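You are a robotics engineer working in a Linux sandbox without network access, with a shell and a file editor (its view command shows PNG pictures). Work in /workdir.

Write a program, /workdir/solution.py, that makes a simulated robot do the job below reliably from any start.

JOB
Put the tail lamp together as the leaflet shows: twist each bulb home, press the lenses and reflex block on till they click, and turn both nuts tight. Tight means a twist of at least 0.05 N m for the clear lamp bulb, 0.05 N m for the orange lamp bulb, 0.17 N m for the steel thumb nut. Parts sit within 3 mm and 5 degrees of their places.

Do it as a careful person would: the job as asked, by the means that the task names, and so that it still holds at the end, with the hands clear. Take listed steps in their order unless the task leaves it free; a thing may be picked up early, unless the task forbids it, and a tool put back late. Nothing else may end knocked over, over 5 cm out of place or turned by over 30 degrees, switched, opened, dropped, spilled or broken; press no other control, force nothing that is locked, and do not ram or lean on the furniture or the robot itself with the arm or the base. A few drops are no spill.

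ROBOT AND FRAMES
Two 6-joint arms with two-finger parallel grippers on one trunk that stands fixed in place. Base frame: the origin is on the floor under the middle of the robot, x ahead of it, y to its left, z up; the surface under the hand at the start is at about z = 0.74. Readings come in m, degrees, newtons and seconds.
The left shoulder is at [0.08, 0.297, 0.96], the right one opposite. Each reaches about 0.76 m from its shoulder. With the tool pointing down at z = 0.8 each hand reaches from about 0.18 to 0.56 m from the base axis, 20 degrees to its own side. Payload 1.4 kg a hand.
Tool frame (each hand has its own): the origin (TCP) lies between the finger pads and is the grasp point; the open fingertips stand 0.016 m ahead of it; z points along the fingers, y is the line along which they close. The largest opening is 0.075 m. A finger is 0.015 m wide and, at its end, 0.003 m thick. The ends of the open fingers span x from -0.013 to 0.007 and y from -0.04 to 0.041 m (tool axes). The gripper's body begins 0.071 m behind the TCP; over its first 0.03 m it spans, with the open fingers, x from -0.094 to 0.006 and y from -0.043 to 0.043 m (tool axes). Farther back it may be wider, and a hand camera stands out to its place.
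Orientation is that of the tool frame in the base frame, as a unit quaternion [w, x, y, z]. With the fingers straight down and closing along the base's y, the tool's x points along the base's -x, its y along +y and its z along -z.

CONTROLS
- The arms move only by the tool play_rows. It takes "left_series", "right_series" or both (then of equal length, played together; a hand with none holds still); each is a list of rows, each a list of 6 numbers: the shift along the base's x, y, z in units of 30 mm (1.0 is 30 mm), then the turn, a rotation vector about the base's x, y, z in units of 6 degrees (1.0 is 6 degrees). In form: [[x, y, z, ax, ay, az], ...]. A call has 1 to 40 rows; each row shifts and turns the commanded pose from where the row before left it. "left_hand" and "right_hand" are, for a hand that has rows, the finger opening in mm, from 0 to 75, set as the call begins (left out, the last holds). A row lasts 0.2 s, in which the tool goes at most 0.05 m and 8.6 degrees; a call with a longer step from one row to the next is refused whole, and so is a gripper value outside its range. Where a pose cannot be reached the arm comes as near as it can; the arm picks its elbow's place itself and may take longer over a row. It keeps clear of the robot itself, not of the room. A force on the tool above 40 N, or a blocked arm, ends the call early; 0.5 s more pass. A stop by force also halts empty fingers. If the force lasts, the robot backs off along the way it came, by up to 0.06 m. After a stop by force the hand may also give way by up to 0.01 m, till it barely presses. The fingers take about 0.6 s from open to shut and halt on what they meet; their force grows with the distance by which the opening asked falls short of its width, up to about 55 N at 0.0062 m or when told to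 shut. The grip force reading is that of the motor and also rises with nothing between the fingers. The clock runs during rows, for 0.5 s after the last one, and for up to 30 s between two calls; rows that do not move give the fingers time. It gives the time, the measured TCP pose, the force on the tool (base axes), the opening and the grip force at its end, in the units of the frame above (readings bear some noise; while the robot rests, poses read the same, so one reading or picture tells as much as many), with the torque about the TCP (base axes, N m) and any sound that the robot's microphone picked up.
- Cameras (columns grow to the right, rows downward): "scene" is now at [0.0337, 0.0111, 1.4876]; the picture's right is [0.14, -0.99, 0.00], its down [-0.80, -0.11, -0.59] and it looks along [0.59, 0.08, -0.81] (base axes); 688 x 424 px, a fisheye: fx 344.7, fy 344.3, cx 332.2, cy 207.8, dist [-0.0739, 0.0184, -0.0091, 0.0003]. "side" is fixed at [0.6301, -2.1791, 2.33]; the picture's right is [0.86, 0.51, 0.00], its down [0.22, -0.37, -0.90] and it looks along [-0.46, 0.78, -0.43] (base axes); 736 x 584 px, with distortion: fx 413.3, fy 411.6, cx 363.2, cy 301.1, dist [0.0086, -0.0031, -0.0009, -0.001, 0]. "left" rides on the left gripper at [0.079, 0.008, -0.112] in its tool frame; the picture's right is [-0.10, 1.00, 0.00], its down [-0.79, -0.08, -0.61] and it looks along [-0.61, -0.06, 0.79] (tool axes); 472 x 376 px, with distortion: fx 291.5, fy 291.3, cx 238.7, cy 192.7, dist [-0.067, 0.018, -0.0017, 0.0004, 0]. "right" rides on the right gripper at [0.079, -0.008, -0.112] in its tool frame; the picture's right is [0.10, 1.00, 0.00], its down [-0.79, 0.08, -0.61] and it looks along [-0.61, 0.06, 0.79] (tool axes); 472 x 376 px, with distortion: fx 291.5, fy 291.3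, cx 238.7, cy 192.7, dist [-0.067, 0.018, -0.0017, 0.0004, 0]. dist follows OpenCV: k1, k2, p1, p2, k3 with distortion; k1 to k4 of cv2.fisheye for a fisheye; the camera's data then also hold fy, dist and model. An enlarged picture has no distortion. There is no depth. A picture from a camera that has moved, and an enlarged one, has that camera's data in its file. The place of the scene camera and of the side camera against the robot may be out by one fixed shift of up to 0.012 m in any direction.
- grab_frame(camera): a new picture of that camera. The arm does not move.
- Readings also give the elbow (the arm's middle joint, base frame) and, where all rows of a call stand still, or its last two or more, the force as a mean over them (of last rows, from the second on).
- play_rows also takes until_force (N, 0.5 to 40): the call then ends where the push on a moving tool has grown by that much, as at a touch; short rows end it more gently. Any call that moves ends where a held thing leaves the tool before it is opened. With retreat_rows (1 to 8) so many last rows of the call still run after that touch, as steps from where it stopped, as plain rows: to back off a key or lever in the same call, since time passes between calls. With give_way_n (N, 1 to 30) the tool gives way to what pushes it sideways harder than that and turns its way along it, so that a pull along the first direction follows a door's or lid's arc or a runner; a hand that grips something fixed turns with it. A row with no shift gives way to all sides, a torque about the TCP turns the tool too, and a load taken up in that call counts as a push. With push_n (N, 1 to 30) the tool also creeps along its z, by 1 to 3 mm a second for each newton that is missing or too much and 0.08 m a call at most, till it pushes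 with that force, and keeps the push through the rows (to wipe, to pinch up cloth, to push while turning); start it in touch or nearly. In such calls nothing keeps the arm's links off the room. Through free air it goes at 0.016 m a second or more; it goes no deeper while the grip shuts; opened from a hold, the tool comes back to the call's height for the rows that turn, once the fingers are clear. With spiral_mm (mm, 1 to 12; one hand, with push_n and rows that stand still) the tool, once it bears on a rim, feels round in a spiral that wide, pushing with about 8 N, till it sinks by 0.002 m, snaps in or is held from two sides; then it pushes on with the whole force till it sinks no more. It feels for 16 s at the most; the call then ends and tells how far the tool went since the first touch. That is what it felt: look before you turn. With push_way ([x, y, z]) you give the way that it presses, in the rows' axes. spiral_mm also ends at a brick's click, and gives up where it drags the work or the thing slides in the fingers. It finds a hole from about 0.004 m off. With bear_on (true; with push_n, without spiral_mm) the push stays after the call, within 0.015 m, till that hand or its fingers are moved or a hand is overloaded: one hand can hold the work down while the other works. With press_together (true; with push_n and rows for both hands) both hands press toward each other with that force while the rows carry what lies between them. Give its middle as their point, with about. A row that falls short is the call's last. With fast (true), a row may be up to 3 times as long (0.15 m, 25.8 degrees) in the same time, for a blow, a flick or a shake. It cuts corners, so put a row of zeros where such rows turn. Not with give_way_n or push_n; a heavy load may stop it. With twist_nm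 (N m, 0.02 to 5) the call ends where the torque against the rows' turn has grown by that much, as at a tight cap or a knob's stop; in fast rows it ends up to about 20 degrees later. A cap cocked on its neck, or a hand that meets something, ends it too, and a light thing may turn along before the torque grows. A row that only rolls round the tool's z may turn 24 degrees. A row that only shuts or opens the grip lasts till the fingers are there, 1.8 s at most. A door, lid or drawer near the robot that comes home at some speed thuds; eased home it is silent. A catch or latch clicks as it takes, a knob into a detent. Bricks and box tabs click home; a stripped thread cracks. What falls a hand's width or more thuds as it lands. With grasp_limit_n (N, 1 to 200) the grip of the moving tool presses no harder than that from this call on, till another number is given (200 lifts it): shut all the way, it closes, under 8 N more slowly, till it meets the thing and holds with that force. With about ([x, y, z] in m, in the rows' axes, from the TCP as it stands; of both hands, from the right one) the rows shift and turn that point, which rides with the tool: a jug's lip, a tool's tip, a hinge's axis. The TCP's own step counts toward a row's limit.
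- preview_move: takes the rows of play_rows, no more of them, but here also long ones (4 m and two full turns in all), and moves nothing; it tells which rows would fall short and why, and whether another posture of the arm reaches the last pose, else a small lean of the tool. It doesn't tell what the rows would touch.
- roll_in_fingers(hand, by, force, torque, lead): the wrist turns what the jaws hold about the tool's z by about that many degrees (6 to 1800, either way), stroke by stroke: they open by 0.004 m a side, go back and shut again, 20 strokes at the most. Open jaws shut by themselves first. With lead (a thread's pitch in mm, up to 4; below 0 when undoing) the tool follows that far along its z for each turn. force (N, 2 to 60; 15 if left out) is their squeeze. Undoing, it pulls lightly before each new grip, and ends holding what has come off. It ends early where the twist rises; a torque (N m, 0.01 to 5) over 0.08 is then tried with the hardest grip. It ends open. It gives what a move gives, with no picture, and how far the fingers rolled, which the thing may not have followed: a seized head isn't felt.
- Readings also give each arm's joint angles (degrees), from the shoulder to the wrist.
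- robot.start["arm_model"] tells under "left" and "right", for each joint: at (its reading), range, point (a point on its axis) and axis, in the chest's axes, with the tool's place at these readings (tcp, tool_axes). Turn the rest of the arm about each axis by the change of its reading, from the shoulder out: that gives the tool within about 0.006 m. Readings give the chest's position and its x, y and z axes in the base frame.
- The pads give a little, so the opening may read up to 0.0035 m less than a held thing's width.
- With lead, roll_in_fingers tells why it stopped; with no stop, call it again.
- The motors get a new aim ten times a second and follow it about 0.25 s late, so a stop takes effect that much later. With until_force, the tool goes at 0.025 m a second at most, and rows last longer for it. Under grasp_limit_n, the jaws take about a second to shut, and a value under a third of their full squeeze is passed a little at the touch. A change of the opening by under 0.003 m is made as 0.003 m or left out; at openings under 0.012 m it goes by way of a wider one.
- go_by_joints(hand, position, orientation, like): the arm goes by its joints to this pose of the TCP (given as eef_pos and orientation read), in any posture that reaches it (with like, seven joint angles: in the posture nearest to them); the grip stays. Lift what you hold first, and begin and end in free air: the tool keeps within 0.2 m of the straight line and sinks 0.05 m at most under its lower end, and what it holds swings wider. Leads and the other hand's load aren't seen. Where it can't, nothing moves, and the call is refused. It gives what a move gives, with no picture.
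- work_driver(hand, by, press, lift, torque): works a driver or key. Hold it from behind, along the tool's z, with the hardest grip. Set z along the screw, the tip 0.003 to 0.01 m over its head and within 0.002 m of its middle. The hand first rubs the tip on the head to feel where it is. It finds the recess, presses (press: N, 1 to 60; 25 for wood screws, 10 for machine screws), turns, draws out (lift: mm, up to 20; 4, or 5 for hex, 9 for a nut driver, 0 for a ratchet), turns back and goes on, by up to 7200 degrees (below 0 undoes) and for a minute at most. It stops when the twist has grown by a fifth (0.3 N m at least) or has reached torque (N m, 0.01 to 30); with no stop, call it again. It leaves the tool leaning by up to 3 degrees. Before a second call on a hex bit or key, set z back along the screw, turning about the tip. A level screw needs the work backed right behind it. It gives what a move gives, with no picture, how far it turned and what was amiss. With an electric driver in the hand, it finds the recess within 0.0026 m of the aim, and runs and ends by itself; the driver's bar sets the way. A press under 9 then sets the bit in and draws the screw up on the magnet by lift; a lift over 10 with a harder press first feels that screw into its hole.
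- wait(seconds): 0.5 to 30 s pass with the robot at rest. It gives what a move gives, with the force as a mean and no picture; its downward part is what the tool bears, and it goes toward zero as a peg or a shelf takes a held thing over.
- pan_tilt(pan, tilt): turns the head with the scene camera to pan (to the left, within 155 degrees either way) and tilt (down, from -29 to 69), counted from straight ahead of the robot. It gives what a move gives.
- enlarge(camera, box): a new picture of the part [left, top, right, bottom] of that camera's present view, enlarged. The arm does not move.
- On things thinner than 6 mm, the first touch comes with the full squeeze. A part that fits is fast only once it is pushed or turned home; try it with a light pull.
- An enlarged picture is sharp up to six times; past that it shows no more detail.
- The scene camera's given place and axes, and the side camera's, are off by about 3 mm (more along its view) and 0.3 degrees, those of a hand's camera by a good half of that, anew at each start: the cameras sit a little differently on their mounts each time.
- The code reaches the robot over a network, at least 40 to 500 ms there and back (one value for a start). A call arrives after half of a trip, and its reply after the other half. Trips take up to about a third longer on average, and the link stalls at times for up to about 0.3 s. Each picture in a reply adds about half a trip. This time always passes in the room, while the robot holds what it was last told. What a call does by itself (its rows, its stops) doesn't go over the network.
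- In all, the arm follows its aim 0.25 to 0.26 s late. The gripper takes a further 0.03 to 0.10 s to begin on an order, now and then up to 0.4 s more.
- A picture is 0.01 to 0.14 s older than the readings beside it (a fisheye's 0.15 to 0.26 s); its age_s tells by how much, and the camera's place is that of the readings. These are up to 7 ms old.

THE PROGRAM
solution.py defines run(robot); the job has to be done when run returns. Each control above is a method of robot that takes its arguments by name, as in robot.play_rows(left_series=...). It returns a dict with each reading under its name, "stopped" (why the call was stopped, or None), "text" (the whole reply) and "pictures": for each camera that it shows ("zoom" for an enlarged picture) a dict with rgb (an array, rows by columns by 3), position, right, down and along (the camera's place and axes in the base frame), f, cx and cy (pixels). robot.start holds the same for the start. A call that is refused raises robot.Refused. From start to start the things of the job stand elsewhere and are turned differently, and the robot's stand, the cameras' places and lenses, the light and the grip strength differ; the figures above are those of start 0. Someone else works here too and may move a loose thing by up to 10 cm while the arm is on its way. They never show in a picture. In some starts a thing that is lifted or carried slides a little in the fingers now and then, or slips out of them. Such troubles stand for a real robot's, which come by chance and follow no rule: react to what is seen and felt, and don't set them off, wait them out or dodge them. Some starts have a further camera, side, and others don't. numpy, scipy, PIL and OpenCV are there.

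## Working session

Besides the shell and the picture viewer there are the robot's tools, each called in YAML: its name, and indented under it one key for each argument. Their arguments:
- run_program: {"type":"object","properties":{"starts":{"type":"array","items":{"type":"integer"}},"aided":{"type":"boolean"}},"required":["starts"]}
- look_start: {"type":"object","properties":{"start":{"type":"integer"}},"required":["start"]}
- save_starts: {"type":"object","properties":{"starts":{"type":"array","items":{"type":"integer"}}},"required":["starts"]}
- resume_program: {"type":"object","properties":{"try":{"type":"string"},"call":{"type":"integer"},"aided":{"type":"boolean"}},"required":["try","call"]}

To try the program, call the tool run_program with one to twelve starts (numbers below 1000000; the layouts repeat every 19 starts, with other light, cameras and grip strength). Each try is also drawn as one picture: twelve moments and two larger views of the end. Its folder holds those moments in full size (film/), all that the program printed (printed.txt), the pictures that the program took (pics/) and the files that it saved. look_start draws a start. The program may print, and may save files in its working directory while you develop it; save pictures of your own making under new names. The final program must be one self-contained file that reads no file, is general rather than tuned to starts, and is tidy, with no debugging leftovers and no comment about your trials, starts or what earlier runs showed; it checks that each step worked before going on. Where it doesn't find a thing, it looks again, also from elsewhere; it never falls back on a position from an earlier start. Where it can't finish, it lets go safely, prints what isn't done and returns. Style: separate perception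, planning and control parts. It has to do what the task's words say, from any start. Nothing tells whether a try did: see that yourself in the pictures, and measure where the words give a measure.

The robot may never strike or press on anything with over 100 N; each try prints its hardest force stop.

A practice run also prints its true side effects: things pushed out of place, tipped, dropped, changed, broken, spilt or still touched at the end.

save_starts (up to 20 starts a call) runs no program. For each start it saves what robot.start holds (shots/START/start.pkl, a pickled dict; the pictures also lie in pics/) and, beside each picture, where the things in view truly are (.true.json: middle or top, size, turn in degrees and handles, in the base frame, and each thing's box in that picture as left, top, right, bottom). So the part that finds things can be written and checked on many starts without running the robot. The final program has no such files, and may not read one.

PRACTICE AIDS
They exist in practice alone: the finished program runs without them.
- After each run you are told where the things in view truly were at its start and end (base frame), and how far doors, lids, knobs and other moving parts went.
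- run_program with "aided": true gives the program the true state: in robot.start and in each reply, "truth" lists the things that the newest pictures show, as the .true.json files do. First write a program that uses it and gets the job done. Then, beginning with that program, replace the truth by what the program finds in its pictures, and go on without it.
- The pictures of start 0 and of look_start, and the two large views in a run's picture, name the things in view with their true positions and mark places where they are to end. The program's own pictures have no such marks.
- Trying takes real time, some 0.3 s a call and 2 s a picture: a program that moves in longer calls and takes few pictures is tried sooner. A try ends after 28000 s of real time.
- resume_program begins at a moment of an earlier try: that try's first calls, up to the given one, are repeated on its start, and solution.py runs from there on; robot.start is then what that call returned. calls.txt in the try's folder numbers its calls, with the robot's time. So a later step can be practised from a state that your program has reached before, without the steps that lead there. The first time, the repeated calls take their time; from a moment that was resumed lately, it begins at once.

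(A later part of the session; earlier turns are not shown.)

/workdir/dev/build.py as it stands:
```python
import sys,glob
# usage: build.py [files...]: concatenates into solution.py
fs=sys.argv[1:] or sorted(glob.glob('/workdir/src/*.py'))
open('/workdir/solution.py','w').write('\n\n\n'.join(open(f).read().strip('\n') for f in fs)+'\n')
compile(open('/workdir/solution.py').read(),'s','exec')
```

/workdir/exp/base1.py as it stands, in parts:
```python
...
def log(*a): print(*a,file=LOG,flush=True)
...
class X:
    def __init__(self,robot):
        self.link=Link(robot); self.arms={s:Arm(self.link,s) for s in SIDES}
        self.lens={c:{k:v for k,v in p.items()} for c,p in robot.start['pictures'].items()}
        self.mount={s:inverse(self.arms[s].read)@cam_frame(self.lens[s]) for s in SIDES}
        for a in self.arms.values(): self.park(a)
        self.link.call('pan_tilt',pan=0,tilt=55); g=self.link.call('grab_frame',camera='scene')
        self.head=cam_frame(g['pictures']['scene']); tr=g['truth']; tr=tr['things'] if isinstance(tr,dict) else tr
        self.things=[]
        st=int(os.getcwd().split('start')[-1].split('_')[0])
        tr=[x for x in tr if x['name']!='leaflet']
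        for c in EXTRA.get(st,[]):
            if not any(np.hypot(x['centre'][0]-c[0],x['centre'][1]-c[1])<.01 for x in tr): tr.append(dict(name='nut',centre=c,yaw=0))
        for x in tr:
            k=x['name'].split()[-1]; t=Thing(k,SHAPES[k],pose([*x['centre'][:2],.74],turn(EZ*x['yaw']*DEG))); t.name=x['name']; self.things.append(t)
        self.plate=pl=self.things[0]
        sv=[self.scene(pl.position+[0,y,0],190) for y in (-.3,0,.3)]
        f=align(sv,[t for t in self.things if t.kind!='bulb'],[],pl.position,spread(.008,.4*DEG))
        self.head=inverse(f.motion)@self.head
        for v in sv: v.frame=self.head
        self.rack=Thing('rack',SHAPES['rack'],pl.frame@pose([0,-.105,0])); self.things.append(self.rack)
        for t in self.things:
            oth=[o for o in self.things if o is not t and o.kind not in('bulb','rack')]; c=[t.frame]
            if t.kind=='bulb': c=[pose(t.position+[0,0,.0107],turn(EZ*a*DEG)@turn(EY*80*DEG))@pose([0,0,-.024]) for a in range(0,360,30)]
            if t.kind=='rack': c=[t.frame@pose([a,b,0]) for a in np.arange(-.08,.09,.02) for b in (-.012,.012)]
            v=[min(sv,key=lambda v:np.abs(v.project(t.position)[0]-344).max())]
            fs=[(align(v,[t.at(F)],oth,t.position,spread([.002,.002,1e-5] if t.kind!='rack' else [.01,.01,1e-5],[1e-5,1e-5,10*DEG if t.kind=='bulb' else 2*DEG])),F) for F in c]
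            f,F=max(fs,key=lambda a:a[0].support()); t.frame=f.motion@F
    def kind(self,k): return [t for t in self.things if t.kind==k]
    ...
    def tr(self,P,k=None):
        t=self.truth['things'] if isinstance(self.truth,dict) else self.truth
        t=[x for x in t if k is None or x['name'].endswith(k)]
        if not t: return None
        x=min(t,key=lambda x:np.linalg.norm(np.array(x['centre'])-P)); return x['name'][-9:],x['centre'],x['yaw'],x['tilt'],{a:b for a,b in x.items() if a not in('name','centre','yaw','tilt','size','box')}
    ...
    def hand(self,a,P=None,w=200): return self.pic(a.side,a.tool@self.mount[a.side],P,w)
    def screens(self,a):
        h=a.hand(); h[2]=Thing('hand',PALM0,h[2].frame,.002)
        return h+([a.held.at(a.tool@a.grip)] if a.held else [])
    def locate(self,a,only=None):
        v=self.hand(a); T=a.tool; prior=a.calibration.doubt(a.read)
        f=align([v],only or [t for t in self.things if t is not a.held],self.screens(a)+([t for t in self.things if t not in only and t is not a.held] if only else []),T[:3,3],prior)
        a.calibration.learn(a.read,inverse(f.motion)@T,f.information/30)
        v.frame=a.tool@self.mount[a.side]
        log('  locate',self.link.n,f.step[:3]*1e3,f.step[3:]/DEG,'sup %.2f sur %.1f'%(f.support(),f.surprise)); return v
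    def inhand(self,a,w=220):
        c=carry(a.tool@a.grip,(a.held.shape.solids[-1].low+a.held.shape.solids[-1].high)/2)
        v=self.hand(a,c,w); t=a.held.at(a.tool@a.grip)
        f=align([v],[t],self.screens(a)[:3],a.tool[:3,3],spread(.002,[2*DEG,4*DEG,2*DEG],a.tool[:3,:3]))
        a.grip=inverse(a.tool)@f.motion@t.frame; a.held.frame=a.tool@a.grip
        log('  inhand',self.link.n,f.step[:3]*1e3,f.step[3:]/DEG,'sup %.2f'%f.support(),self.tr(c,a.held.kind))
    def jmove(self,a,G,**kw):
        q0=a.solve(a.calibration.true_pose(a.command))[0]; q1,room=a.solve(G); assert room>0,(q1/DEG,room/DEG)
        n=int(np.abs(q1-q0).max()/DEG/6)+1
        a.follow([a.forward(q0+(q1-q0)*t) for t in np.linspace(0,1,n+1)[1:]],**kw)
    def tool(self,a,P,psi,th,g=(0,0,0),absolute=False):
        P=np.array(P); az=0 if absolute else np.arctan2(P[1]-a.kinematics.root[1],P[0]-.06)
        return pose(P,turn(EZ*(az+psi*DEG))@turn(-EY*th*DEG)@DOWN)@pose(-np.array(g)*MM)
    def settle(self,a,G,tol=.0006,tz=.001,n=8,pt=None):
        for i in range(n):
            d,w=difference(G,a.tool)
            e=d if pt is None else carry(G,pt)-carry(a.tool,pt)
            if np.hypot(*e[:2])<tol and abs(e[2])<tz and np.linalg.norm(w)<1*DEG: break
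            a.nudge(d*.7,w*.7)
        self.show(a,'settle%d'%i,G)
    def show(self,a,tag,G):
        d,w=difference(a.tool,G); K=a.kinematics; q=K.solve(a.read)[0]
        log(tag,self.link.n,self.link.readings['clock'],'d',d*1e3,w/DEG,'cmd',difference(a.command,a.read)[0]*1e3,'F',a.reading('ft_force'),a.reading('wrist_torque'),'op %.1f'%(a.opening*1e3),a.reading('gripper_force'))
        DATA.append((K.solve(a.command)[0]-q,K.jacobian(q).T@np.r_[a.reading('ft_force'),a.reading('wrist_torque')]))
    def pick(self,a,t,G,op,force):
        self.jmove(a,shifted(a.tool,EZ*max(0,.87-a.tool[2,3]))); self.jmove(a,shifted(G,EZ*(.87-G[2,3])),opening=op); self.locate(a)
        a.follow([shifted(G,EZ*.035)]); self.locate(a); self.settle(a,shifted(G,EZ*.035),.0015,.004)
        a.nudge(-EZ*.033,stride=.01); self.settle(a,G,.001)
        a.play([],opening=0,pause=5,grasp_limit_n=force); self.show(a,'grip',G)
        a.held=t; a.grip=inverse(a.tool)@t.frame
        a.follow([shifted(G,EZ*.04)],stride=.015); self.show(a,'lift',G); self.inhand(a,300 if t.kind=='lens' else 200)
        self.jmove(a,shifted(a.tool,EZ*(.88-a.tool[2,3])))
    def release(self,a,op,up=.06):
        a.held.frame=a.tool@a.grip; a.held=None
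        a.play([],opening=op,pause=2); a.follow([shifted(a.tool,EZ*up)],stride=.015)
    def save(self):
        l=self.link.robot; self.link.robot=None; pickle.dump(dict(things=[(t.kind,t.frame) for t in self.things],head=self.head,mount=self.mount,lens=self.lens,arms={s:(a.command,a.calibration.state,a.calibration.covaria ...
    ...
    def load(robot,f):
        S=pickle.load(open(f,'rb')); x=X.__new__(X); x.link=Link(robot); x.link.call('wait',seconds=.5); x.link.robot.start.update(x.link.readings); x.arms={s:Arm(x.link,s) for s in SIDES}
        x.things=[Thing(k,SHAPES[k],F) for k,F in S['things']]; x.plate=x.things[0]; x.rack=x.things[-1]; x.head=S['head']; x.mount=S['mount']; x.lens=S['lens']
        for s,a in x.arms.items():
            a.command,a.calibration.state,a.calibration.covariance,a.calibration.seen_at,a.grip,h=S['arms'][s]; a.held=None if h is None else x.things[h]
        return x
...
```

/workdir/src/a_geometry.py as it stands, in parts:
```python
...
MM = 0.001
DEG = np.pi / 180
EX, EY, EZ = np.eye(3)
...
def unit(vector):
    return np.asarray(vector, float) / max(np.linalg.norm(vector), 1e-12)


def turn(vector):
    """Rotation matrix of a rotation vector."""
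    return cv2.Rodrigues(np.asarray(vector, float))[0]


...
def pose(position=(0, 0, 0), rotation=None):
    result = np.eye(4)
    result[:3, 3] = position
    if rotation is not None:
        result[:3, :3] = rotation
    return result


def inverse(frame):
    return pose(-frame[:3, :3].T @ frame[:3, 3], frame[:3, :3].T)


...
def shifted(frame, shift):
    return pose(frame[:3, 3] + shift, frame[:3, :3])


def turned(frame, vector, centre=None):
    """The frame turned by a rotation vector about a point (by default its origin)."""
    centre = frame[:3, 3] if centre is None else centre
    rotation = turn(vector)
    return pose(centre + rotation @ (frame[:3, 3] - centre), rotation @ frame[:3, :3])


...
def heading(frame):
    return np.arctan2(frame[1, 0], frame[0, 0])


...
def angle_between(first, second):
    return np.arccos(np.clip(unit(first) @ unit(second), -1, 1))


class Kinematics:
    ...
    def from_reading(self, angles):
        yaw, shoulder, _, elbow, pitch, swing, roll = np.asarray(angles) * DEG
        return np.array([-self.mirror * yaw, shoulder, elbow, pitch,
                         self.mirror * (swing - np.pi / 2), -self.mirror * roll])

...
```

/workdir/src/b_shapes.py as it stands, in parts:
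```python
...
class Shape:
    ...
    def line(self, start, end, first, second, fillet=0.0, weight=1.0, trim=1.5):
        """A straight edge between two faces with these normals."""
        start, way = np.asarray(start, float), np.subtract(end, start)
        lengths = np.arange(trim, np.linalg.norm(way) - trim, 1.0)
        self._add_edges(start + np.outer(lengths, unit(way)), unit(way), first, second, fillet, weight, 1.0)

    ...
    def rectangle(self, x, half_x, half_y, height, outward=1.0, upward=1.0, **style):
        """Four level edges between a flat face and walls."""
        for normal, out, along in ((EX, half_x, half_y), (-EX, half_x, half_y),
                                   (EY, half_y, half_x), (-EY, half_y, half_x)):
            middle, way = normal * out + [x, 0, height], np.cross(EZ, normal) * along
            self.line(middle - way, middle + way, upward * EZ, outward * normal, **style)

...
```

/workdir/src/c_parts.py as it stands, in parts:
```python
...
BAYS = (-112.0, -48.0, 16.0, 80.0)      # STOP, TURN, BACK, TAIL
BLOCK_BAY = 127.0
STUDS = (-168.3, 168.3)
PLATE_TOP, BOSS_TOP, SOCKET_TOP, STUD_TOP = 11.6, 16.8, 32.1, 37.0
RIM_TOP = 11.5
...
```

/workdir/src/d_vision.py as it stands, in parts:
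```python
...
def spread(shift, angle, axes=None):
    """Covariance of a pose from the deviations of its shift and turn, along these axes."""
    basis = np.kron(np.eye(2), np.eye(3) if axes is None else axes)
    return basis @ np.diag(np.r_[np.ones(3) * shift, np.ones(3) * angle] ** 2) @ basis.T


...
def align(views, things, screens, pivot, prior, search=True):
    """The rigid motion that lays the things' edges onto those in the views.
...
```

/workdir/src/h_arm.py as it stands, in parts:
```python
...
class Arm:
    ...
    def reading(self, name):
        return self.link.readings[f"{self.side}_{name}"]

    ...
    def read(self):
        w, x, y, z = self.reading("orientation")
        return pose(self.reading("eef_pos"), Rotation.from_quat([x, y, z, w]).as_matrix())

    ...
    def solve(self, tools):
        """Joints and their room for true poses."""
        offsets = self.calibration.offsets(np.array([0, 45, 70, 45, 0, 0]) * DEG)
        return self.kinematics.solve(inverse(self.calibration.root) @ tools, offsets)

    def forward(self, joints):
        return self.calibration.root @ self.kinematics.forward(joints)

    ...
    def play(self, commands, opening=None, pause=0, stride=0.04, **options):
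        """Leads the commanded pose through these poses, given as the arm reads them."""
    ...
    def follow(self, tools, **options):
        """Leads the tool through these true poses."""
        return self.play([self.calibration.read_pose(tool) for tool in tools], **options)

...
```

View /workdir/view/a.png

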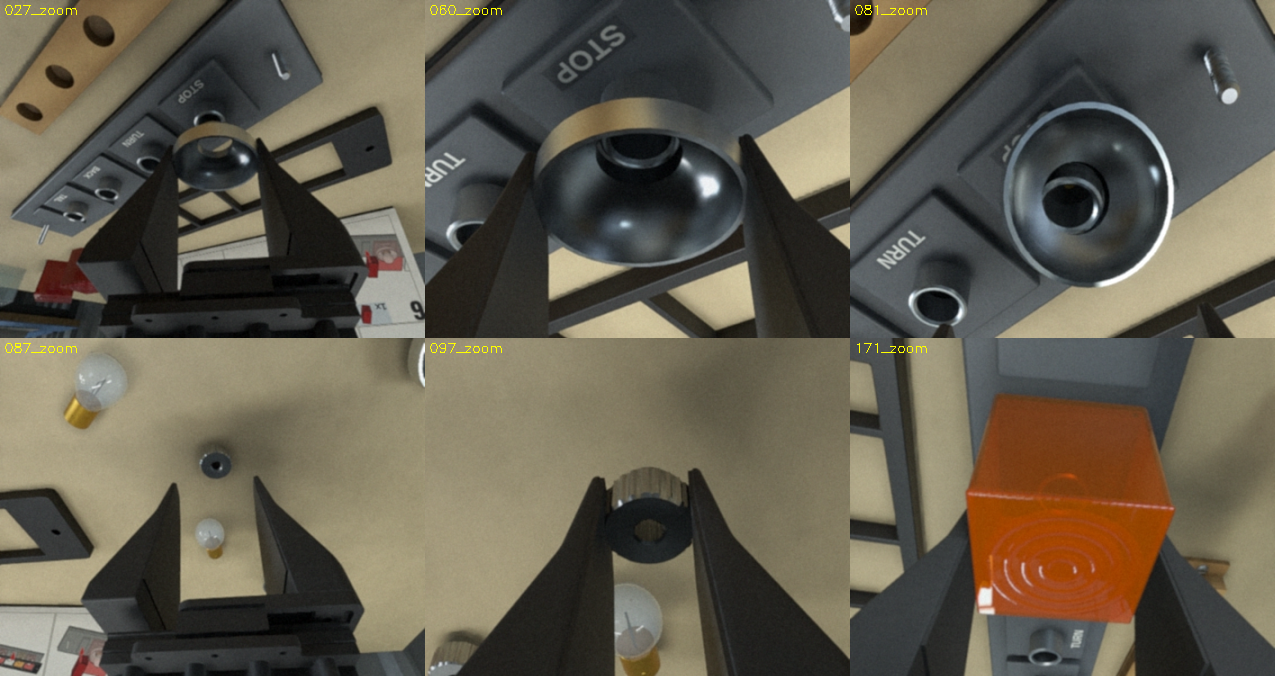

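```bash
cd /workdir && cat > exp/e6.py <<'E'
def goalf(a,seat,h=0):
    t=a.held; F=a.tool@a.grip
    if t.kind in('lens','block'): S=seat
    else:
        z=F[:3,2]; S=pose(seat[:3,3],turn(unit(np.cross(z,EZ))*angle_between(z,EZ))@F[:3,:3])
    return shifted(S,EZ*h)@inverse(a.grip)
def txt(x): log('     TEXT',[l for l in x.link.readings['text'].split('\n') if l.split(':')[0] not in x.link.robot.start])
def insert(x,a,seat,entry,off=(0,0,0),push=8,sp=4):
    t=a.held; w=300 if t.kind=='lens' else 200
    x.locate(a,[x.plate]); a.follow([goalf(a,seat,entry+.012)],stride=.015); x.locate(a,[x.plate]); x.inhand(a,w)
    G=goalf(a,seat)
    x.settle(a,shifted(G,EZ*(entry+.002)+off),.0007,.0012,pt=a.grip[:3,3]); x.save()
    for k in range(2):
        a.play([],pause=5,push_n=push,spiral_mm=sp,push_way=[0,0,-1]); a.command=a.read; x.show(a,'spiral',G); txt(x)
        x.inhand(a,w)
        if a.tool[2,3]<G[2,3]+entry-.004: break
    a.play([],pause=3); x.show(a,'still',G)
    return G
def run(robot):
    x=X(robot); L=x.arms['left']; R=x.arms['right']; P=x.plate.frame
    if 'start18' in os.getcwd():
        t=x.kind('reflector')[1]
        x.pick(L,t,x.tool(L,t.position+[0,0,.020],0,15,(-2,0,6)),.068,15)
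        seat=P@pose([BAYS[0]*MM,0,BOSS_TOP*MM])
        x.jmove(L,x.tool(L,seat[:3,3]+[0,0,.09],0,15,(-2,0,6)))
        G=insert(x,L,seat,.0153,np.array([.0015,.0015,0]))
        x.release(L,.06); x.hand(L,seat[:3,3]); log(x.tr(seat[:3,3],'reflector'))
        t=x.kind('nut')[0]
        x.pick(L,t,x.tool(L,t.position+[0,0,.010],0,5,(0,0,8)),.045,30)
        seat=P@pose([STUDS[0]*MM,0,(PLATE_TOP+RIM_TOP)*MM])
        x.jmove(L,x.tool(L,seat[:3,3]+[0,0,.07],60,5,(-1,0,9)))
        G=insert(x,L,seat,.014); x.save()
        for i in range(6):
            L.play([turned(L.command,-EZ*k*7*DEG,L.read[:3,3]) for k in (1,2,3)]); x.show(L,'turn',G); txt(x)
        x.inhand(L)
        x.release(L,.04); x.hand(L,seat[:3,3]); log(x.tr(seat[:3,3],'nut'),x.tr(seat[:3,3],'plate'))
    else:
        t=x.kind('lens')[0]; az=heading(t.frame)/DEG
        x.pick(R,t,x.tool(R,t.position+[0,0,.045],az,20,(-2,0,4),True),.075,45)
        seat=P@pose([BAYS[3]*MM,0,PLATE_TOP*MM],turn(EZ*np.pi))
        x.jmove(R,shifted(seat,EZ*.07)@inverse(R.grip))
        G=insert(x,R,seat,.0052,np.array([.0015,.0015,0]),30)
        x.release(R,.07); x.hand(R,seat[:3,3],300); log(x.tr(seat[:3,3],'lens'),x.tr(seat[:3,3],'plate'))
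        t=x.kind('block')[0]; az=heading(t.frame)/DEG
        x.pick(R,t,x.tool(R,t.position+[0,0,.018],az,0,(0,0,6),True),.075,45)
        seat=P@pose([BLOCK_BAY*MM,0,PLATE_TOP*MM])
        x.jmove(R,shifted(seat,EZ*.09)@inverse(R.grip))
        G=insert(x,R,seat,.0052,np.zeros(3),30)
        x.release(R,.07); x.hand(R,seat[:3,3],300); log(x.tr(seat[:3,3],'block'),x.tr(seat[:3,3],'plate'))
E
sed -i 's/EXTRA.get(st,/EXTRA.get(st%19,/' exp/base1.py
python3 dev/build.py src/[abcd]_*.py src/h_arm.py exp/base1.py exp/e6.py
```

```text
(no output)
```

run_program:
  starts: [18,37]
  aided: true

```text
start 18: the program ran to its end; ended at 77 s after 67 calls; force stops 0; side effects: none; picture: runs/009_start18/film.png
truly, at the start (base frame, m): lamp back plate middle [0.464, -0.063, 0.758], turned -87.0 degrees; lamp reflector middle [0.33, 0.133, 0.751], turned -11.0 degrees; lamp reflector middle [0.334, 0.271, 0.751], turned 128.0 degrees; lamp reflector middle [0.486, 0.407, 0.751], turned 43.0 degrees; lamp reflector middle [0.684, 0.329, 0.751], turned 26.0 degrees; lamp rim middle [0.578, -0.037, 0.746], turned -93.0 degrees; clear lamp bulb middle [0.379, 0.184, 0.751], turned -123.0 degrees; orange lamp bulb middle [0.316, 0.064, 0.751], turned -175.0 degrees; clear lamp bulb middle [0.485, 0.216, 0.751], turned -106.0 degrees; clear lamp bulb middle [0.617, 0.262, 0.751], turned 50.0 degrees; red lens middle [0.582, -0.301, 0.769], turned -17.0 degrees; orange lens middle [0.402, -0.338, 0.769], turned 26.0 degrees; clear lens middle [0.513, -0.505, 0.769], turned -179.0 degrees; red lens middle [0.579, -0.407, 0.769], turned -64.0 degrees; red reflex block middle [0.358, -0.192, 0.753], turned 65.0 degrees; steel thumb nut middle [0.539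, 0.277, 0.748], turned -69.0 degrees
truly, at the end (base frame, m): lamp back plate middle [0.464, -0.064, 0.758], turned -87.0 degrees; lamp reflector middle [0.33, 0.133, 0.751], turned -11.0 degrees; lamp reflector middle [0.46, 0.047, 0.778], turned 101.0 degrees; lamp reflector middle [0.486, 0.407, 0.751], turned 43.0 degrees; lamp reflector middle [0.684, 0.329, 0.751], turned 26.0 degrees; lamp rim middle [0.578, -0.037, 0.746], turned -93.0 degrees; clear lamp bulb middle [0.379, 0.184, 0.751], turned -123.0 degrees; orange lamp bulb middle [0.316, 0.064, 0.751], turned -175.0 degrees; clear lamp bulb middle [0.485, 0.216, 0.751], turned -106.0 degrees; red lens middle [0.582, -0.301, 0.769], turned -17.0 degrees; orange lens middle [0.402, -0.338, 0.769], turned 26.0 degrees; clear lens middle [0.513, -0.505, 0.769], turned -179.0 degrees; red lens middle [0.579, -0.407, 0.769], turned -64.0 degrees; red reflex block middle [0.358, -0.192, 0.753], turned 65.0 degrees; steel thumb nut middle [0.455, 0.104, 0.778], turned -159.0 degrees; leaflet middle [0.792, -0.092, 0.873], turned -101.0 degrees

start 37: the program ran to its end; ended at 122 s after 79 calls; force stops 0; side effects: tl lens is still touched; picture: runs/009_start37/film.png
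truly, at the start (base frame, m): lamp back plate middle [0.464, -0.064, 0.758], turned -87.0 degrees; lamp reflector middle [0.33, 0.133, 0.751], turned -11.0 degrees; lamp reflector middle [0.334, 0.271, 0.751], turned 128.0 degrees; lamp reflector middle [0.486, 0.407, 0.751], turned 43.0 degrees; lamp reflector middle [0.685, 0.329, 0.751], turned 26.0 degrees; lamp rim middle [0.578, -0.037, 0.746], turned -93.0 degrees; clear lamp bulb middle [0.379, 0.184, 0.751], turned -123.0 degrees; orange lamp bulb middle [0.317, 0.064, 0.751], turned -175.0 degrees; clear lamp bulb middle [0.485, 0.216, 0.751], turned -106.0 degrees; clear lamp bulb middle [0.618, 0.262, 0.751], turned 50.0 degrees; red lens middle [0.582, -0.301, 0.769], turned -17.0 degrees; orange lens middle [0.402, -0.338, 0.769], turned 26.0 degrees; red lens middle [0.579, -0.407, 0.769], turned -64.0 degrees; red reflex block middle [0.358, -0.192, 0.753], turned 65.0 degrees; steel thumb nut middle [0.628, 0.191, 0.748], turned 153.0 degrees; steel thumb nut middle [0.539, 0.277, 0.748], turned -69.0 degrees
truly, at the end (base frame, m): lamp back plate middle [0.464, -0.064, 0.758], turned -87.0 degrees; lamp reflector middle [0.33, 0.133, 0.751], turned -11.0 degrees; lamp reflector middle [0.334, 0.271, 0.751], turned 128.0 degrees; lamp reflector middle [0.486, 0.407, 0.751], turned 43.0 degrees; lamp reflector middle [0.685, 0.329, 0.751], turned 26.0 degrees; lamp rim middle [0.578, -0.037, 0.746], turned -93.0 degrees; clear lamp bulb middle [0.379, 0.184, 0.751], turned -123.0 degrees; orange lamp bulb middle [0.317, 0.064, 0.751], turned -175.0 degrees; clear lamp bulb middle [0.485, 0.216, 0.751], turned -106.0 degrees; clear lamp bulb middle [0.618, 0.262, 0.751], turned 50.0 degrees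; red lens middle [0.469, -0.144, 0.781], turned 93.0 degrees; orange lens middle [0.402, -0.338, 0.769], turned 26.0 degrees; red lens middle [0.579, -0.407, 0.769], turned -64.0 degrees; red reflex block middle [0.471, -0.191, 0.766], turned -87.0 degrees; steel thumb nut middle [0.628, 0.191, 0.748], turned 153.0 degrees; steel thumb nut middle [0.539, 0.277, 0.748], turned -69.0 degrees
```

```bash
cd /workdir && for s in 18 37; do grep -v "locate\|^grip\|^lift\|!!" runs/009_start$s/log.txt | cut -c1-420; echo; done
```

```text
settle1 13 12.8 d [ 0.5 -0.8  0.9] [ 0.   0.2 -0.2] cmd [-2.  -1.1 -2.5] F [-2.0, -0.8, 1.2] [0.06, 0.04, -0.02] op 68.0 0.1
settle1 15 14.9 d [-0.5 -0.4  0.1] [ 0.   0.3 -0.1] cmd [-1.3 -1.2 -0.9] F [-0.4, 0.2, 1.0] [0.01, 0.01, 0.01] op 68.0 0.0
  inhand 18 [ 1.2  0.5 -0.8] [ 0.  -0.4  0. ] sup 0.92 ('reflector', [0.333, 0.272, 0.79], 129.0, 0, {'foot_top_z': [0.778, 0.801]})
  inhand 24 [-0.   0.   0.1] [-0.  0.  0.] sup 0.93 ('reflector', [0.458, 0.051, 0.8], 102.0, 1, {'foot_top_z': [0.788, 0.813]})
settle2 26 26.4 d [0.2 0.1 0.4] [ 0.2 -0.4  0.2] cmd [-2.  -1.6 -2.8] F [-3.1, 2.6, 1.1] [0.05, -0.12, -0.01] op 48.5 15.1
SAVED 26
spiral 27 35.0 d [ 5.5 -2.5 10.8] [-0.8  0.2 -0. ] cmd [0. 0. 0.] F [0.3, -2.0, -0.7] [-0.01, 0.06, -0.01] op 48.5 15.4
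     TEXT ['left_mean force: [-2.2, 1.55, 9.06]', 'right_mean force: [-0.84, 1.34, -0.68]', "left joints allow a turn about the tool's z of: [120.0, -120.0]", 'the left tool went since the first touch: [0.0037, -0.0035, -0.0044]', 'stopped in row 5 (left hand): it sank and bears again, or is held from two sides; the commanded pose is now the measured one']
  inhand 28 [-2.3  2.  -0.4] [-1.8  1.6  0.1] sup 0.49 ('reflector', [0.461, 0.048, 0.782], 103.0, 16, {'foot_top_z': [0.762, 0.802]})
still 29 36.3 d [ 5.5 -2.4 10.5] [-0.7  0.3 -0. ] cmd [ 0.  -0.1  0.3] F [0.1, -0.2, 1.0] [0.03, 0.09, 0.0] op 48.5 15.3
('reflector', [0.461, 0.048, 0.779], 102.0, 16, {'foot_top_z': [0.758, 0.799]})
settle2 39 45.9 d [ 1.3 -0.2  0.1] [ 0.   0.  -0.1] cmd [-1.5  2.2  2.8] F [-7.0, -1.8, 0.2] [0.01, -0.06, 0.06] op 45.6 0.1
settle2 42 48.9 d [ 0.9 -0.2  0.6] [ 0.  -0.3  0.2] cmd [-3.9  2.3 -1.3] F [3.4, 0.2, 0.4] [-0.02, 0.04, 0.01] op 45.6 0.1
  inhand 45 [ 3.3  1.7 -2.3] [-0.4  3.1  0.1] sup 0.73 ('thumb nut', [0.628, 0.191, 0.748], 153.0, 0, {'foot_top_z': [0.74, 0.756]})
  inhand 51 [ 1.6  0.8 -2.1] [ 0.5 -1.1 -0.1] sup 0.83 ('thumb nut', [0.458, 0.105, 0.8], -34.0, 3, {'foot_top_z': [0.791, 0.808]})
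settle3 54 61.1 d [-0.3 -0.2 -0.1] [ 0.4  0.  -0.2] cmd [-2.8 -1.5  0.7] F [-2.4, 1.6, 0.0] [-0.01, 0.0, 0.02] op 19.7 26.6
SAVED 54
spiral 55 65.0 d [2.8 0.5 3.3] [ 0.3 -0.8 -0.1] cmd [0. 0. 0.] F [0.7, -1.1, -2.8] [-0.11, -0.01, 0.03] op 19.7 27.1
     TEXT ['left_mean force: [-1.13, 1.43, 5.64]', 'right_mean force: [0.17, 0.32, 0.14]', "left joints allow a turn about the tool's z of: [180.0, -50.0]", 'the left tool went since the first touch: [0.0008, 0.0011, -0.0061]', 'stopped in row 5 (left hand): it sank and bears again, or is held from two sides; the commanded pose is now the measured one']
  inhand 56 [-1.9 -1.2  1.8] [ 1.2 -0.7  0.1] sup 0.91 ('thumb nut', [0.455, 0.104, 0.778], -34.0, 0, {'foot_top_z': [0.77, 0.786]})
still 57 66.4 d [2.8 0.2 3. ] [ 0.3 -0.8 -0.1] cmd [0.  0.3 0.3] F [-0.3, 0.6, 0.9] [0.01, 0.03, 0.01] op 19.7 27.2
SAVED 57
turn 58 67.6 d [2.5 0.2 2.5] [ -0.1  -0.2 -20.7] cmd [0.7 0.6 0.9] F [-2.9, 0.5, -0.1] [0.08, -0.1, 0.08] op 19.7 26.8
     TEXT ["left joints allow a turn about the tool's z of: [160.0, -80.0]"]
turn 59 68.8 d [2.2 0.1 2.3] [ -0.2   1.3 -41.7] cmd [1.7 0.5 1.4] F [-4.3, 2.1, -0.4] [0.0, -0.09, 0.07] op 19.7 26.9
     TEXT ["left joints allow a turn about the tool's z of: [140.0, -100.0]"]
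turn 60 70.0 d [2.  0.  2.3] [ -0.2   2.6 -62.6] cmd [ 2.5 -0.1  1.8] F [-2.0, 0.7, -0.3] [0.07, -0.07, 0.03] op 19.7 26.5
     TEXT ["left joints allow a turn about the tool's z of: [120.0, -120.0]"]
turn 61 71.3 d [ 2.5 -0.   3.1] [  0.2   3.3 -83.4] cmd [ 2.3 -1.1  1.4] F [7.4, -3.8, 0.1] [-0.06, 0.06, 0.06] op 19.7 27.4
     TEXT ["left joints allow a turn about the tool's z of: [100.0, -140.0]"]
turn 62 72.5 d [2.4 0.7 2.9] [   0.     4.9 -104.2] cmd [ 2.4 -3.   1.9] F [-1.9, 0.3, 0.3] [0.11, -0.3, 0.04] op 19.7 26.7
     TEXT ["left joints allow a turn about the tool's z of: [70.0, -160.0]"]
turn 63 73.6 d [ 2.4 -0.1  3.3] [   0.3    5.9 -125.4] cmd [ 1.4 -3.2  1.8] F [4.1, -3.2, 0.3] [0.01, -0.24, 0.09] op 19.7 26.7
     TEXT ["left joints allow a turn about the tool's z of: [50.0, -180.0]"]
  inhand 64 [-0.2  1.5  0.4] [-5.1 -1.3  0.1] sup 0.87 ('thumb nut', [0.456, 0.104, 0.778], -159.0, 1, {'foot_top_z': [0.77, 0.786]})
('thumb nut', [0.455, 0.104, 0.778], -159.0, 0, {'foot_top_z': [0.77, 0.786]}) ('ack plate', [0.464, -0.064, 0.758], -87.0, 0, {'foot_top_z': [0.74, 0.777]})

settle1 13 17.3 d [-0.3 -1.2 -0.8] [ 0.  -0.3  0.3] cmd [ 0.2 -0.1 -0.7] F [-11.5, -0.5, -0.4] [-0.01, -0.09, -0.05] op 75.2 0.2
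settle7 21 24.8 d [0.2 0.7 1. ] [-0.  -0.2  0.1] cmd [0.8 0.2 4.2] F [8.8, 0.6, -1.1] [0.01, 0.11, 0.01] op 75.2 0.1
  inhand 24 [2.1 0.6 0.2] [-0.4 -0.9 -0.2] sup 0.78 ('red lens', [0.581, -0.299, 0.799], -17.0, 1, {'foot_top_z': [0.77, 0.829]})
  inhand 30 [-0.   0.5 -0. ] [-0.5 -0.2 -0.3] sup 0.75 ('red lens', [0.468, -0.145, 0.801], 93.0, 2, {'foot_top_z': [0.771, 0.831]})
settle3 33 37.7 d [-0.5 -0.2 -0.7] [-0.   0.1 -0. ] cmd [-0.1  2.4 -1. ] F [-0.4, -0.6, 0.9] [-0.04, 0.03, -0.02] op 57.2 43.5
SAVED 33
spiral 34 46.6 d [-0.6 -0.8  0.5] [-0.6  1.3 -1. ] cmd [0. 0. 0.] F [1.1, 0.4, -1.4] [0.05, 0.02, -0.05] op 57.2 43.5
     TEXT ['left_mean force: [-0.38, -0.59, -0.02]', 'right_mean force: [-1.99, -2.15, 10.13]', "right joints allow a turn about the tool's z of: [200.0, -40.0]", 'the right tool went since the first touch: [-0.002, -0.0024, -0.0036]', 'heard: snap', 'stopped in row 5 (right hand): it sank and bears again, or is held from two sides; the commanded pose is now the measured one']
  inhand 35 [-0.4  0.1  0.1] [0.9 0.7 2.4] sup 0.81 ('red lens', [0.466, -0.144, 0.782], 93.0, 1, {'foot_top_z': [0.752, 0.811]})
still 36 48.0 d [-0.5 -0.7  0.3] [-0.4  1.2 -1. ] cmd [-0.1 -0.1  0.2] F [1.0, -0.7, -0.4] [0.11, -0.02, -0.06] op 57.2 42.7
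('red lens', [0.465, -0.144, 0.781], 93.0, 0, {'foot_top_z': [0.752, 0.81]}) ('ack plate', [0.462, -0.064, 0.758], -88.0, 0, {'foot_top_z': [0.74, 0.777]})
settle1 45 56.0 d [-0.8 -0.3 -2.6] [ 0.  -0.2  0.3] cmd [-0.6 -1.4  2.5] F [-3.6, -1.4, -0.4] [-0.02, -0.1, 0.0] op 75.2 0.0
settle7 54 64.1 d [0.9 0.2 1.8] [ 0.1 -0.1 -0.1] cmd [ -7.8  -3.1 -11. ] F [-3.5, -1.5, 9.3] [0.42, -0.95, 0.09] op 74.8 0.2
  inhand 57 [-0.8  0.9 -0.6] [-0.8 -0.2 -1. ] sup 0.93 ('lex block', [0.356, -0.189, 0.787], 65.0, 0, {'foot_top_z': [0.774, 0.8]})
  inhand 63 [-4.6 -4.   1.5] [-0.3 -0.1 -1.3] sup 0.58 ('lex block', [0.466, -0.19, 0.782], -85.0, 1, {'foot_top_z': [0.768, 0.796]})
settle7 71 83.6 d [-1.5 -1.7  1.5] [ 0.3  0.3 -0.1] cmd [10.   2.9 -3.9] F [5.2, -0.3, 4.0] [-0.19, 0.23, -0.07] op 57.2 43.8
SAVED 71
spiral 72 101.0 d [-2.7  0.7  6.2] [-2.9  1.3  0.7] cmd [0. 0. 0.] F [-0.8, -4.9, 11.4] [-0.17, -0.02, -0.16] op 57.2 44.0
     TEXT ['left_mean force: [-0.01, -0.01, -0.1]', 'right_mean force: [-4.32, -3.71, 10.62]', "right joints allow a turn about the tool's z of: [20.0, -220.0]", 'the right tool went since the first touch: [-0.0002, -0.0013, -0.0019]']
  inhand 73 [ 1.8  2.4 -2.9] [1.3 0.8 0.2] sup 0.45 ('lex block', [0.469, -0.189, 0.77], -85.0, 3, {'foot_top_z': [0.756, 0.783]})
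spiral 74 118.1 d [-3.1 -0.5  6.1] [-2.   1.2  1.2] cmd [0. 0. 0.] F [-5.5, -4.0, 9.4] [-0.15, 0.09, -0.16] op 57.2 43.4
     TEXT ['left_mean force: [-0.01, -0.1, -0.05]', 'right_mean force: [-3.67, -4.8, 11.01]', "right joints allow a turn about the tool's z of: [20.0, -220.0]", 'the right tool went since the first touch: [-0.0003, -0.0004, 0.0002]']
  inhand 75 [-2.4  0.4  1.1] [ 1.5  0.8 -0.6] sup 0.40 ('lex block', [0.468, -0.189, 0.77], -84.0, 2, {'foot_top_z': [0.756, 0.783]})
still 76 119.5 d [-3.  -0.4  6. ] [-2.   1.   1.3] cmd [-0.1 -0.1  0.1] F [-4.7, -3.9, 9.2] [-0.29, 0.14, -0.13] op 57.2 43.8
('lex block', [0.471, -0.191, 0.766], -87.0, 0, {'foot_top_z': [0.753, 0.779]}) ('ack plate', [0.464, -0.064, 0.758], -87.0, 0, {'foot_top_z': [0.74, 0.777]})
```

```bash
cd /workdir && cat exp/e4.py; ls runs/006_start3 runs/004_start3 | head -30; head -c 1500 runs/006_start3/log.txt 2>/dev/null || head -c 2500 runs/006_start3/printed.txt
```

```text
def run(robot):
    a=A(robot,'left'); K=a.K
    def play(Ts,**kw):
        Ts=[a.cmd]+list(Ts)
        rows=[np.r_[d/.03,w/DEG/6].tolist() for d,w in (difference(b,c) for c,b in zip(Ts,Ts[1:]))]
        a.r=robot.play_rows(left_series=rows,**kw); a.cmd=Ts[-1]
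    def err(G):
        d,w=difference(a.T,G); q=K.from_reading(a.r['left_joint angles'])
        return '%s q %s'%(np.round(d*1e3,1),np.round((q-K.solve(G)[0])/DEG,1))
    def e3(G): return np.round(difference(a.T,G)[0]*1e3,1)
    for P,psi,t in (([.45,.15,.86],0,0),([.56,.05,.86],10,33),([.38,.3,.86],60,10)):
        G=tool(a,P,psi,t); qg=K.solve(G)[0]; log('TARGET',P,qg/DEG)
        jmv(a,shifted(G,EZ*.03)); play([shifted(G,EZ*.015),G]); log('plain',err(G))
        o=[]
        for i in range(5):
            d,w=difference(G,a.T); play([turned(shifted(a.cmd,d),w)]); o.append(e3(G))
        log('A',*o)
        for name,amp,n,per in (('B1',1.2,10,1),('B2',1.2,6,2),('B3',2.0,16,1)):
            for rep in range(2):
                play([shifted(G,np.array([[0,0,.02],[-.01,.01,-.005]][rep])),G])
                play([K.forward(qg+np.array([.5,1,-1.2,.8,.5,.5])*DEG*amp*(1-.8*i/n)*(-1)**i) for i in range(n) for _ in range(per)]+[G]); log(name,err(G))
        for n in (2,6):
            off=np.zeros(3);o=[]
            for i in range(4):
                play([shifted(G,EZ*.015)]*2); play([shifted(G,off+EZ*.015*(1-(k+1)/n)) for k in range(n)]); o.append(e3(G)); off+=difference(G,a.T)[0]
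            log('C',n,*o)
        play([shifted(G,EZ*.03)]*2); o=[]
        for k in range(8):
            g=shifted(G,EZ*(.021-.003*k)); play([g]); o.append(e3(g))
        log('steps',*o)
        play([shifted(G,EZ*.03)]*2); play([shifted(G,EZ*(.03-.005*k)) for k in range(7)],until_force=4); log('until4',a.r['stopped'],err(G),a.r['left_ft_force'])
        if a.r['stopped']: a.cmd=a.T
runs/004_start3:
calls.txt
film
film.png
log.txt
pics
printed.txt
solution.py

runs/006_start3:
calls.txt
film
film.png
log.txt
pics
printed.txt
solution.py
TARGET [0.45, 0.15, 0.86] [-21.04  46.91  65.98  67.11   0.    -0.  ]
 2.8 p [450.1 147.5 891.8] err [ 0.1 -2.5  1.8] [-0.15 -0.2  -0.28] F [6.5, -2.0, -0.1] [0.03, 0.05, -0.05] open 0.075 0.0 None {}
plain [-0.3 -1.8  3.1] q [-0.3 -0.5  0.1 -0.   0.  -0.1]
A [-1.3  0.8 -1.8] [ 2.  -0.2 -0.1] [-2.2  0.7 -4. ] [-0.5  0.3 -0.8] [ 0.5 -0.7 -0.5]
B1 [-0.9 -0.9  0.7] q [-0.2 -0.2  0.1  0.1  0.1 -0.1]
B1 [-1.4  0.3 -1.9] q [ 0.  -0.   0.5 -0.3 -0.1  0. ]
B2 [ 0.1  1.6 -1.2] q [ 0.2 -0.   0.3 -0.3 -0.1 -0.1]
B2 [ 0.2 -1.5  0.2] q [-0.2  0.1 -0.1 -0.   0.  -0.2]
B3 [-1.2 -1.2 -0.7] q [-0.2  0.2 -0.1  0.1 -0.1 -0.1]
B3 [-1.1  1.1  0. ] q [ 0.1 -0.3  0.5 -0.2  0.   0.1]
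C 2 [-0.2  0.3  3.1] [-0.1 -0.6  0.7] [ 1.1 -0.2  1. ] [-0.3  0.2 -0.8]
C 6 [ 1.4 -0.6  4.8] [-1.4  0.5 -2.7] [ 0.5 -0.2  1.5] [ 0.8 -0.3  1.5]
steps [-1.3  1.6  0.2] [-1.3  1.5  1.1] [-1.3  0.5  1.1] [-1.5  1.   1.6] [-0.4  0.6  3.5] [-0.1  0.1  4.4] [0.8 0.2 3.4] [1.6 0.5 4. ]
until4 stopped in row 2 (left hand): the force on the tool changed by as much as was asked; the commanded pose now lies on the row's line, as far along as the tool got [ 0.3 -0.3 25. ] q [ 0.  -0.1 -5.4  6.   0.   0. ] [-3.0, 1.4, -0.2]
TARGET [0.56, 0.05, 0.86] [-27.62  48.86  65.84  32.79   5.99  -9.31]
 68.9 p [560.8  50.7 893.5] err [0.8 0.7 3.5] [-0.43 -0.55 -0.09] F [8.3, -4.4, 0.9] [0.06, 0.03, 0.03] open 0.075 0.1 None {}
plain [ 0.7 -0.1  6.6] q [ 0.1 -1.   0.6 -0.4 -0.2  0. ]
A [-0.5  1.1 -1.9] [-0.4  0.8 -2.3] [ 0.7 -0.6  1.3] [ 0.8 -
```

```bash
cd /workdir && cat > exp/e7.py <<'E'
def run(robot):
    x=X(robot); P=x.plate.frame
    left='start18' in os.getcwd()
    a=x.arms['left' if left else 'right']; K=a.kinematics
    seat=P@pose([BAYS[0 if left else 3]*MM,0,BOSS_TOP*MM])
    x.jmove(a,x.tool(a,seat[:3,3]+[0,0,.10],0,15 if left else 30),opening=.05); x.locate(a)
    x.jmove(a,x.tool(a,seat[:3,3]+[0,0,.065],0,15 if left else 30)); x.locate(a)
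    q0=K.solve(a.read)[0]; rng=np.random.default_rng(1); rec=[]
    for i in range(160):
        qb=K.solve(a.read)[0]
        u=rng.uniform(0,1,6)*np.array([.7,1.2,1.2,.9,.7,.7])*DEG*np.where(rng.uniform(-1,1,6)*.7*DEG>qb-q0,1,-1)
        n=1 if i<110 else 3
        c0=K.solve(a.command)[0]
        a.play([K.forward(c0+(qb+u-c0)*(k+1)/n) for k in range(n)])
        v=x.hand(a); T=a.tool
        f=align([v],[x.plate],x.screens(a)+x.things[1:],T[:3,3],spread(.002,.5*DEG))
        rec.append(dict(cmd=qb+u,c0=c0,qb=qb,q=K.solve(a.read)[0],qa=K.from_reading(a.reading('joint angles')),read=a.read,step=f.step,F=np.r_[a.reading('ft_force'),a.reading('wrist_torque')],n=n))
    pickle.dump(rec,open('rec.pkl','wb'))
E
python3 dev/build.py src/[abcd]_*.py src/h_arm.py exp/base1.py exp/e7.py
```

```text
(no output)
```

run_program:
  starts: [18,0]
  aided: true

```text
start 18: the program ran to its end; ended at 191 s after 331 calls; force stops 0; side effects: none; picture: runs/010_start18/film.png
truly, at the start (base frame, m): lamp back plate middle [0.464, -0.063, 0.758], turned -87.0 degrees; lamp reflector middle [0.33, 0.133, 0.751], turned -11.0 degrees; lamp reflector middle [0.334, 0.271, 0.751], turned 128.0 degrees; lamp reflector middle [0.486, 0.407, 0.751], turned 43.0 degrees; lamp reflector middle [0.684, 0.329, 0.751], turned 26.0 degrees; lamp rim middle [0.578, -0.037, 0.746], turned -93.0 degrees; clear lamp bulb middle [0.379, 0.184, 0.751], turned -123.0 degrees; orange lamp bulb middle [0.316, 0.064, 0.751], turned -175.0 degrees; clear lamp bulb middle [0.485, 0.216, 0.751], turned -106.0 degrees; clear lamp bulb middle [0.617, 0.262, 0.751], turned 50.0 degrees; red lens middle [0.582, -0.301, 0.769], turned -17.0 degrees; orange lens middle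 [0.402, -0.338, 0.769], turned 26.0 degrees; clear lens middle [0.513, -0.505, 0.769], turned -179.0 degrees; red lens middle [0.579, -0.407, 0.769], turned -64.0 degrees; red reflex block middle [0.358, -0.192, 0.753], turned 65.0 degrees; steel thumb nut middle [0.539, 0.277, 0.748], turned -69.0 degrees
truly, at the end (base frame, m): lamp back plate middle [0.464, -0.063, 0.758], turned -87.0 degrees; lamp reflector middle [0.33, 0.133, 0.751], turned -11.0 degrees; lamp reflector middle [0.334, 0.271, 0.751], turned 128.0 degrees; lamp reflector middle [0.486, 0.407, 0.751], turned 43.0 degrees; lamp reflector middle [0.684, 0.329, 0.751], turned 26.0 degrees; lamp rim middle [0.578, -0.037, 0.746], turned -93.0 degrees; clear lamp bulb middle [0.379, 0.184, 0.751], turned -123.0 degrees; orange lamp bulb middle [0.316, 0.064, 0.751], turned -175.0 degrees; clear lamp bulb middle [0.485, 0.216, 0.751], turned -106.0 degrees; red lens middle [0.582, -0.301, 0.769], turned -17.0 degrees; orange lens middle [0.402, -0.338, 0.769], turned 26.0 degrees; clear lens middle [0.513, -0.505, 0.769], turned -179.0 degrees; red lens middle [0.579, -0.407, 0.769], turned -64.0 degrees; red reflex block middle [0.358, -0.192, 0.753], turned 65.0 degrees; leaflet middle [0.792, -0.092, 0.873], turned -101.0 degrees

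start 0: the program ran to its end; ended at 311 s after 331 calls; force stops 0; side effects: none; picture: runs/010_start0/film.png
truly, at the start (base frame, m): lamp back plate middle [0.54, 0.065, 0.758], turned -90.0 degrees; lamp reflector middle [0.374, 0.387, 0.751], turned -94.0 degrees; lamp reflector middle [0.382, 0.281, 0.751], turned 2.0 degrees; lamp reflector middle [0.58, 0.351, 0.751], turned 130.0 degrees; lamp reflector middle [0.343, 0.119, 0.751], turned -39.0 degrees; lamp rim middle [0.659, 0.056, 0.746], turned -82.0 degrees; clear lamp bulb middle [0.438, -0.174, 0.751], turned -147.0 degrees; orange lamp bulb middle [0.38, 0.033, 0.751], turned -90.0 degrees; clear lamp bulb middle [0.69, 0.289, 0.751], turned 56.0 degrees; clear lamp bulb middle [0.452, 0.425, 0.751], turned 146.0 degrees; red lens middle [0.418, -0.258, 0.769], turned 64.0 degrees; orange lens middle [0.538, -0.288, 0.769], turned 67.0 degrees; clear lens middle [0.522, -0.169, 0.769], turned 79.0 degrees; red lens middle [0.648, -0.198, 0.769], turned -168.0 degrees; red reflex block middle [0.389, -0.07, 0.753], turned -144.0 degrees; steel thumb nut middle [0.512, 0.292, 0.748], turned -28.0 degrees
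truly, at the end (base frame, m): lamp back plate middle [0.54, 0.065, 0.758], turned -90.0 degrees; lamp reflector middle [0.374, 0.387, 0.751], turned -94.0 degrees; lamp reflector middle [0.382, 0.281, 0.751], turned 2.0 degrees; lamp reflector middle [0.58, 0.351, 0.751], turned 130.0 degrees; lamp reflector middle [0.343, 0.119, 0.751], turned -39.0 degrees; lamp rim middle [0.659, 0.056, 0.746], turned -82.0 degrees; clear lamp bulb middle [0.438, -0.174, 0.751], turned -147.0 degrees; orange lamp bulb middle [0.38, 0.033, 0.751], turned -90.0 degrees; clear lamp bulb middle [0.69, 0.289, 0.751], turned 56.0 degrees; clear lamp bulb middle [0.452, 0.425, 0.751], turned 146.0 degrees; red lens middle [0.418, -0.258, 0.769], turned 64.0 degrees; orange lens middle [0.538, -0.288, 0.769], turned 67.0 degrees; clear lens middle [0.522, -0.169, 0.769], turned 79.0 degrees; red lens middle [0.648, -0.198, 0.769], turned -168.0 degrees; red reflex block middle [0.389, -0.07, 0.753], turned -144.0 degrees; steel thumb nut middle [0.512, 0.292, 0.748], turned -28.0 degrees
```

```bash
cd /workdir && python3 -c "import matplotlib; print(matplotlib.__version__)"; grep -c '!!' runs/010_start*/log.txt; grep '!!' runs/010_start0/log.txt | head -3 | cut -c1-300; cat > dev/plot.py <<'E'
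import cv2, numpy as np
def panel(sets,xl,yl,title,W=330,H=300):
    im=np.full((H,W,3),255,np.uint8)
    P=lambda x,y:(int((x-xl[0])/(xl[1]-xl[0])*W),int(H-(y-yl[0])/(yl[1]-yl[0])*H))
    def ticks(l):
        s=10**np.floor(np.log10((l[1]-l[0])/2.5)); s=s*(5 if (l[1]-l[0])/s>20 else 2 if (l[1]-l[0])/s>10 else 1)
        return np.arange(np.ceil(l[0]/s),l[1]/s)*s
    for t in ticks(xl): cv2.line(im,P(t,yl[0]),P(t,yl[1]),(225,)*3 if abs(t)>1e-9 else (120,)*3); cv2.putText(im,'%g'%round(t,4),(P(t,0)[0],H-3),0,.33,(0,0,0))
    for t in ticks(yl): cv2.line(im,P(xl[0],t),P(xl[1],t),(225,)*3 if abs(t)>1e-9 else (120,)*3); cv2.putText(im,'%g'%round(t,4),(1,P(0,t)[1]),0,.33,(0,0,0))
    for (x,y),c in zip(sets,[(255,0,0),(0,0,255),(0,160,0),(0,0,0),(200,0,200),(0,160,200)]):
        for a,b in zip(x,y): cv2.circle(im,P(a,b),2,c,-1)
    cv2.putText(im,title,(30,14),0,.45,(0,0,0)); cv2.rectangle(im,(0,0),(W-1,H-1),(0,0,0)); return im
E
python3 - <<'E'
import pickle,numpy as np,cv2,sys
sys.path.insert(0,'/workdir/dev'); from plot import panel
rows=[]
for s in (18,0):
    R=pickle.load(open(f'/workdir/runs/010_start{s}/rec.pkl','rb')); D=np.pi/180
    u=np.array([r['cmd']-r['qb'] for r in R])/D; d=np.array([r['q']-r['qb'] for r in R])/D
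    rows.append(np.hstack([panel([(u[:110,j],d[:110,j]),(u[110:,j],d[110:,j])],(-1.3,1.3),(-1.3,1.3),f'J{j+1}',260,260) for j in range(6)]))
cv2.imwrite('/workdir/view/a.png',np.vstack(rows))
E
```

```text
runs/010_start0/log.txt:0
runs/010_start18/log.txt:0Traceback (most recent call last):
  File "<string>", line 1, in <module>
    import matplotlib; print(matplotlib.__version__)
    ^^^^^^^^^^^^^^^^^
ModuleNotFoundError: No module named 'matplotlib'
```

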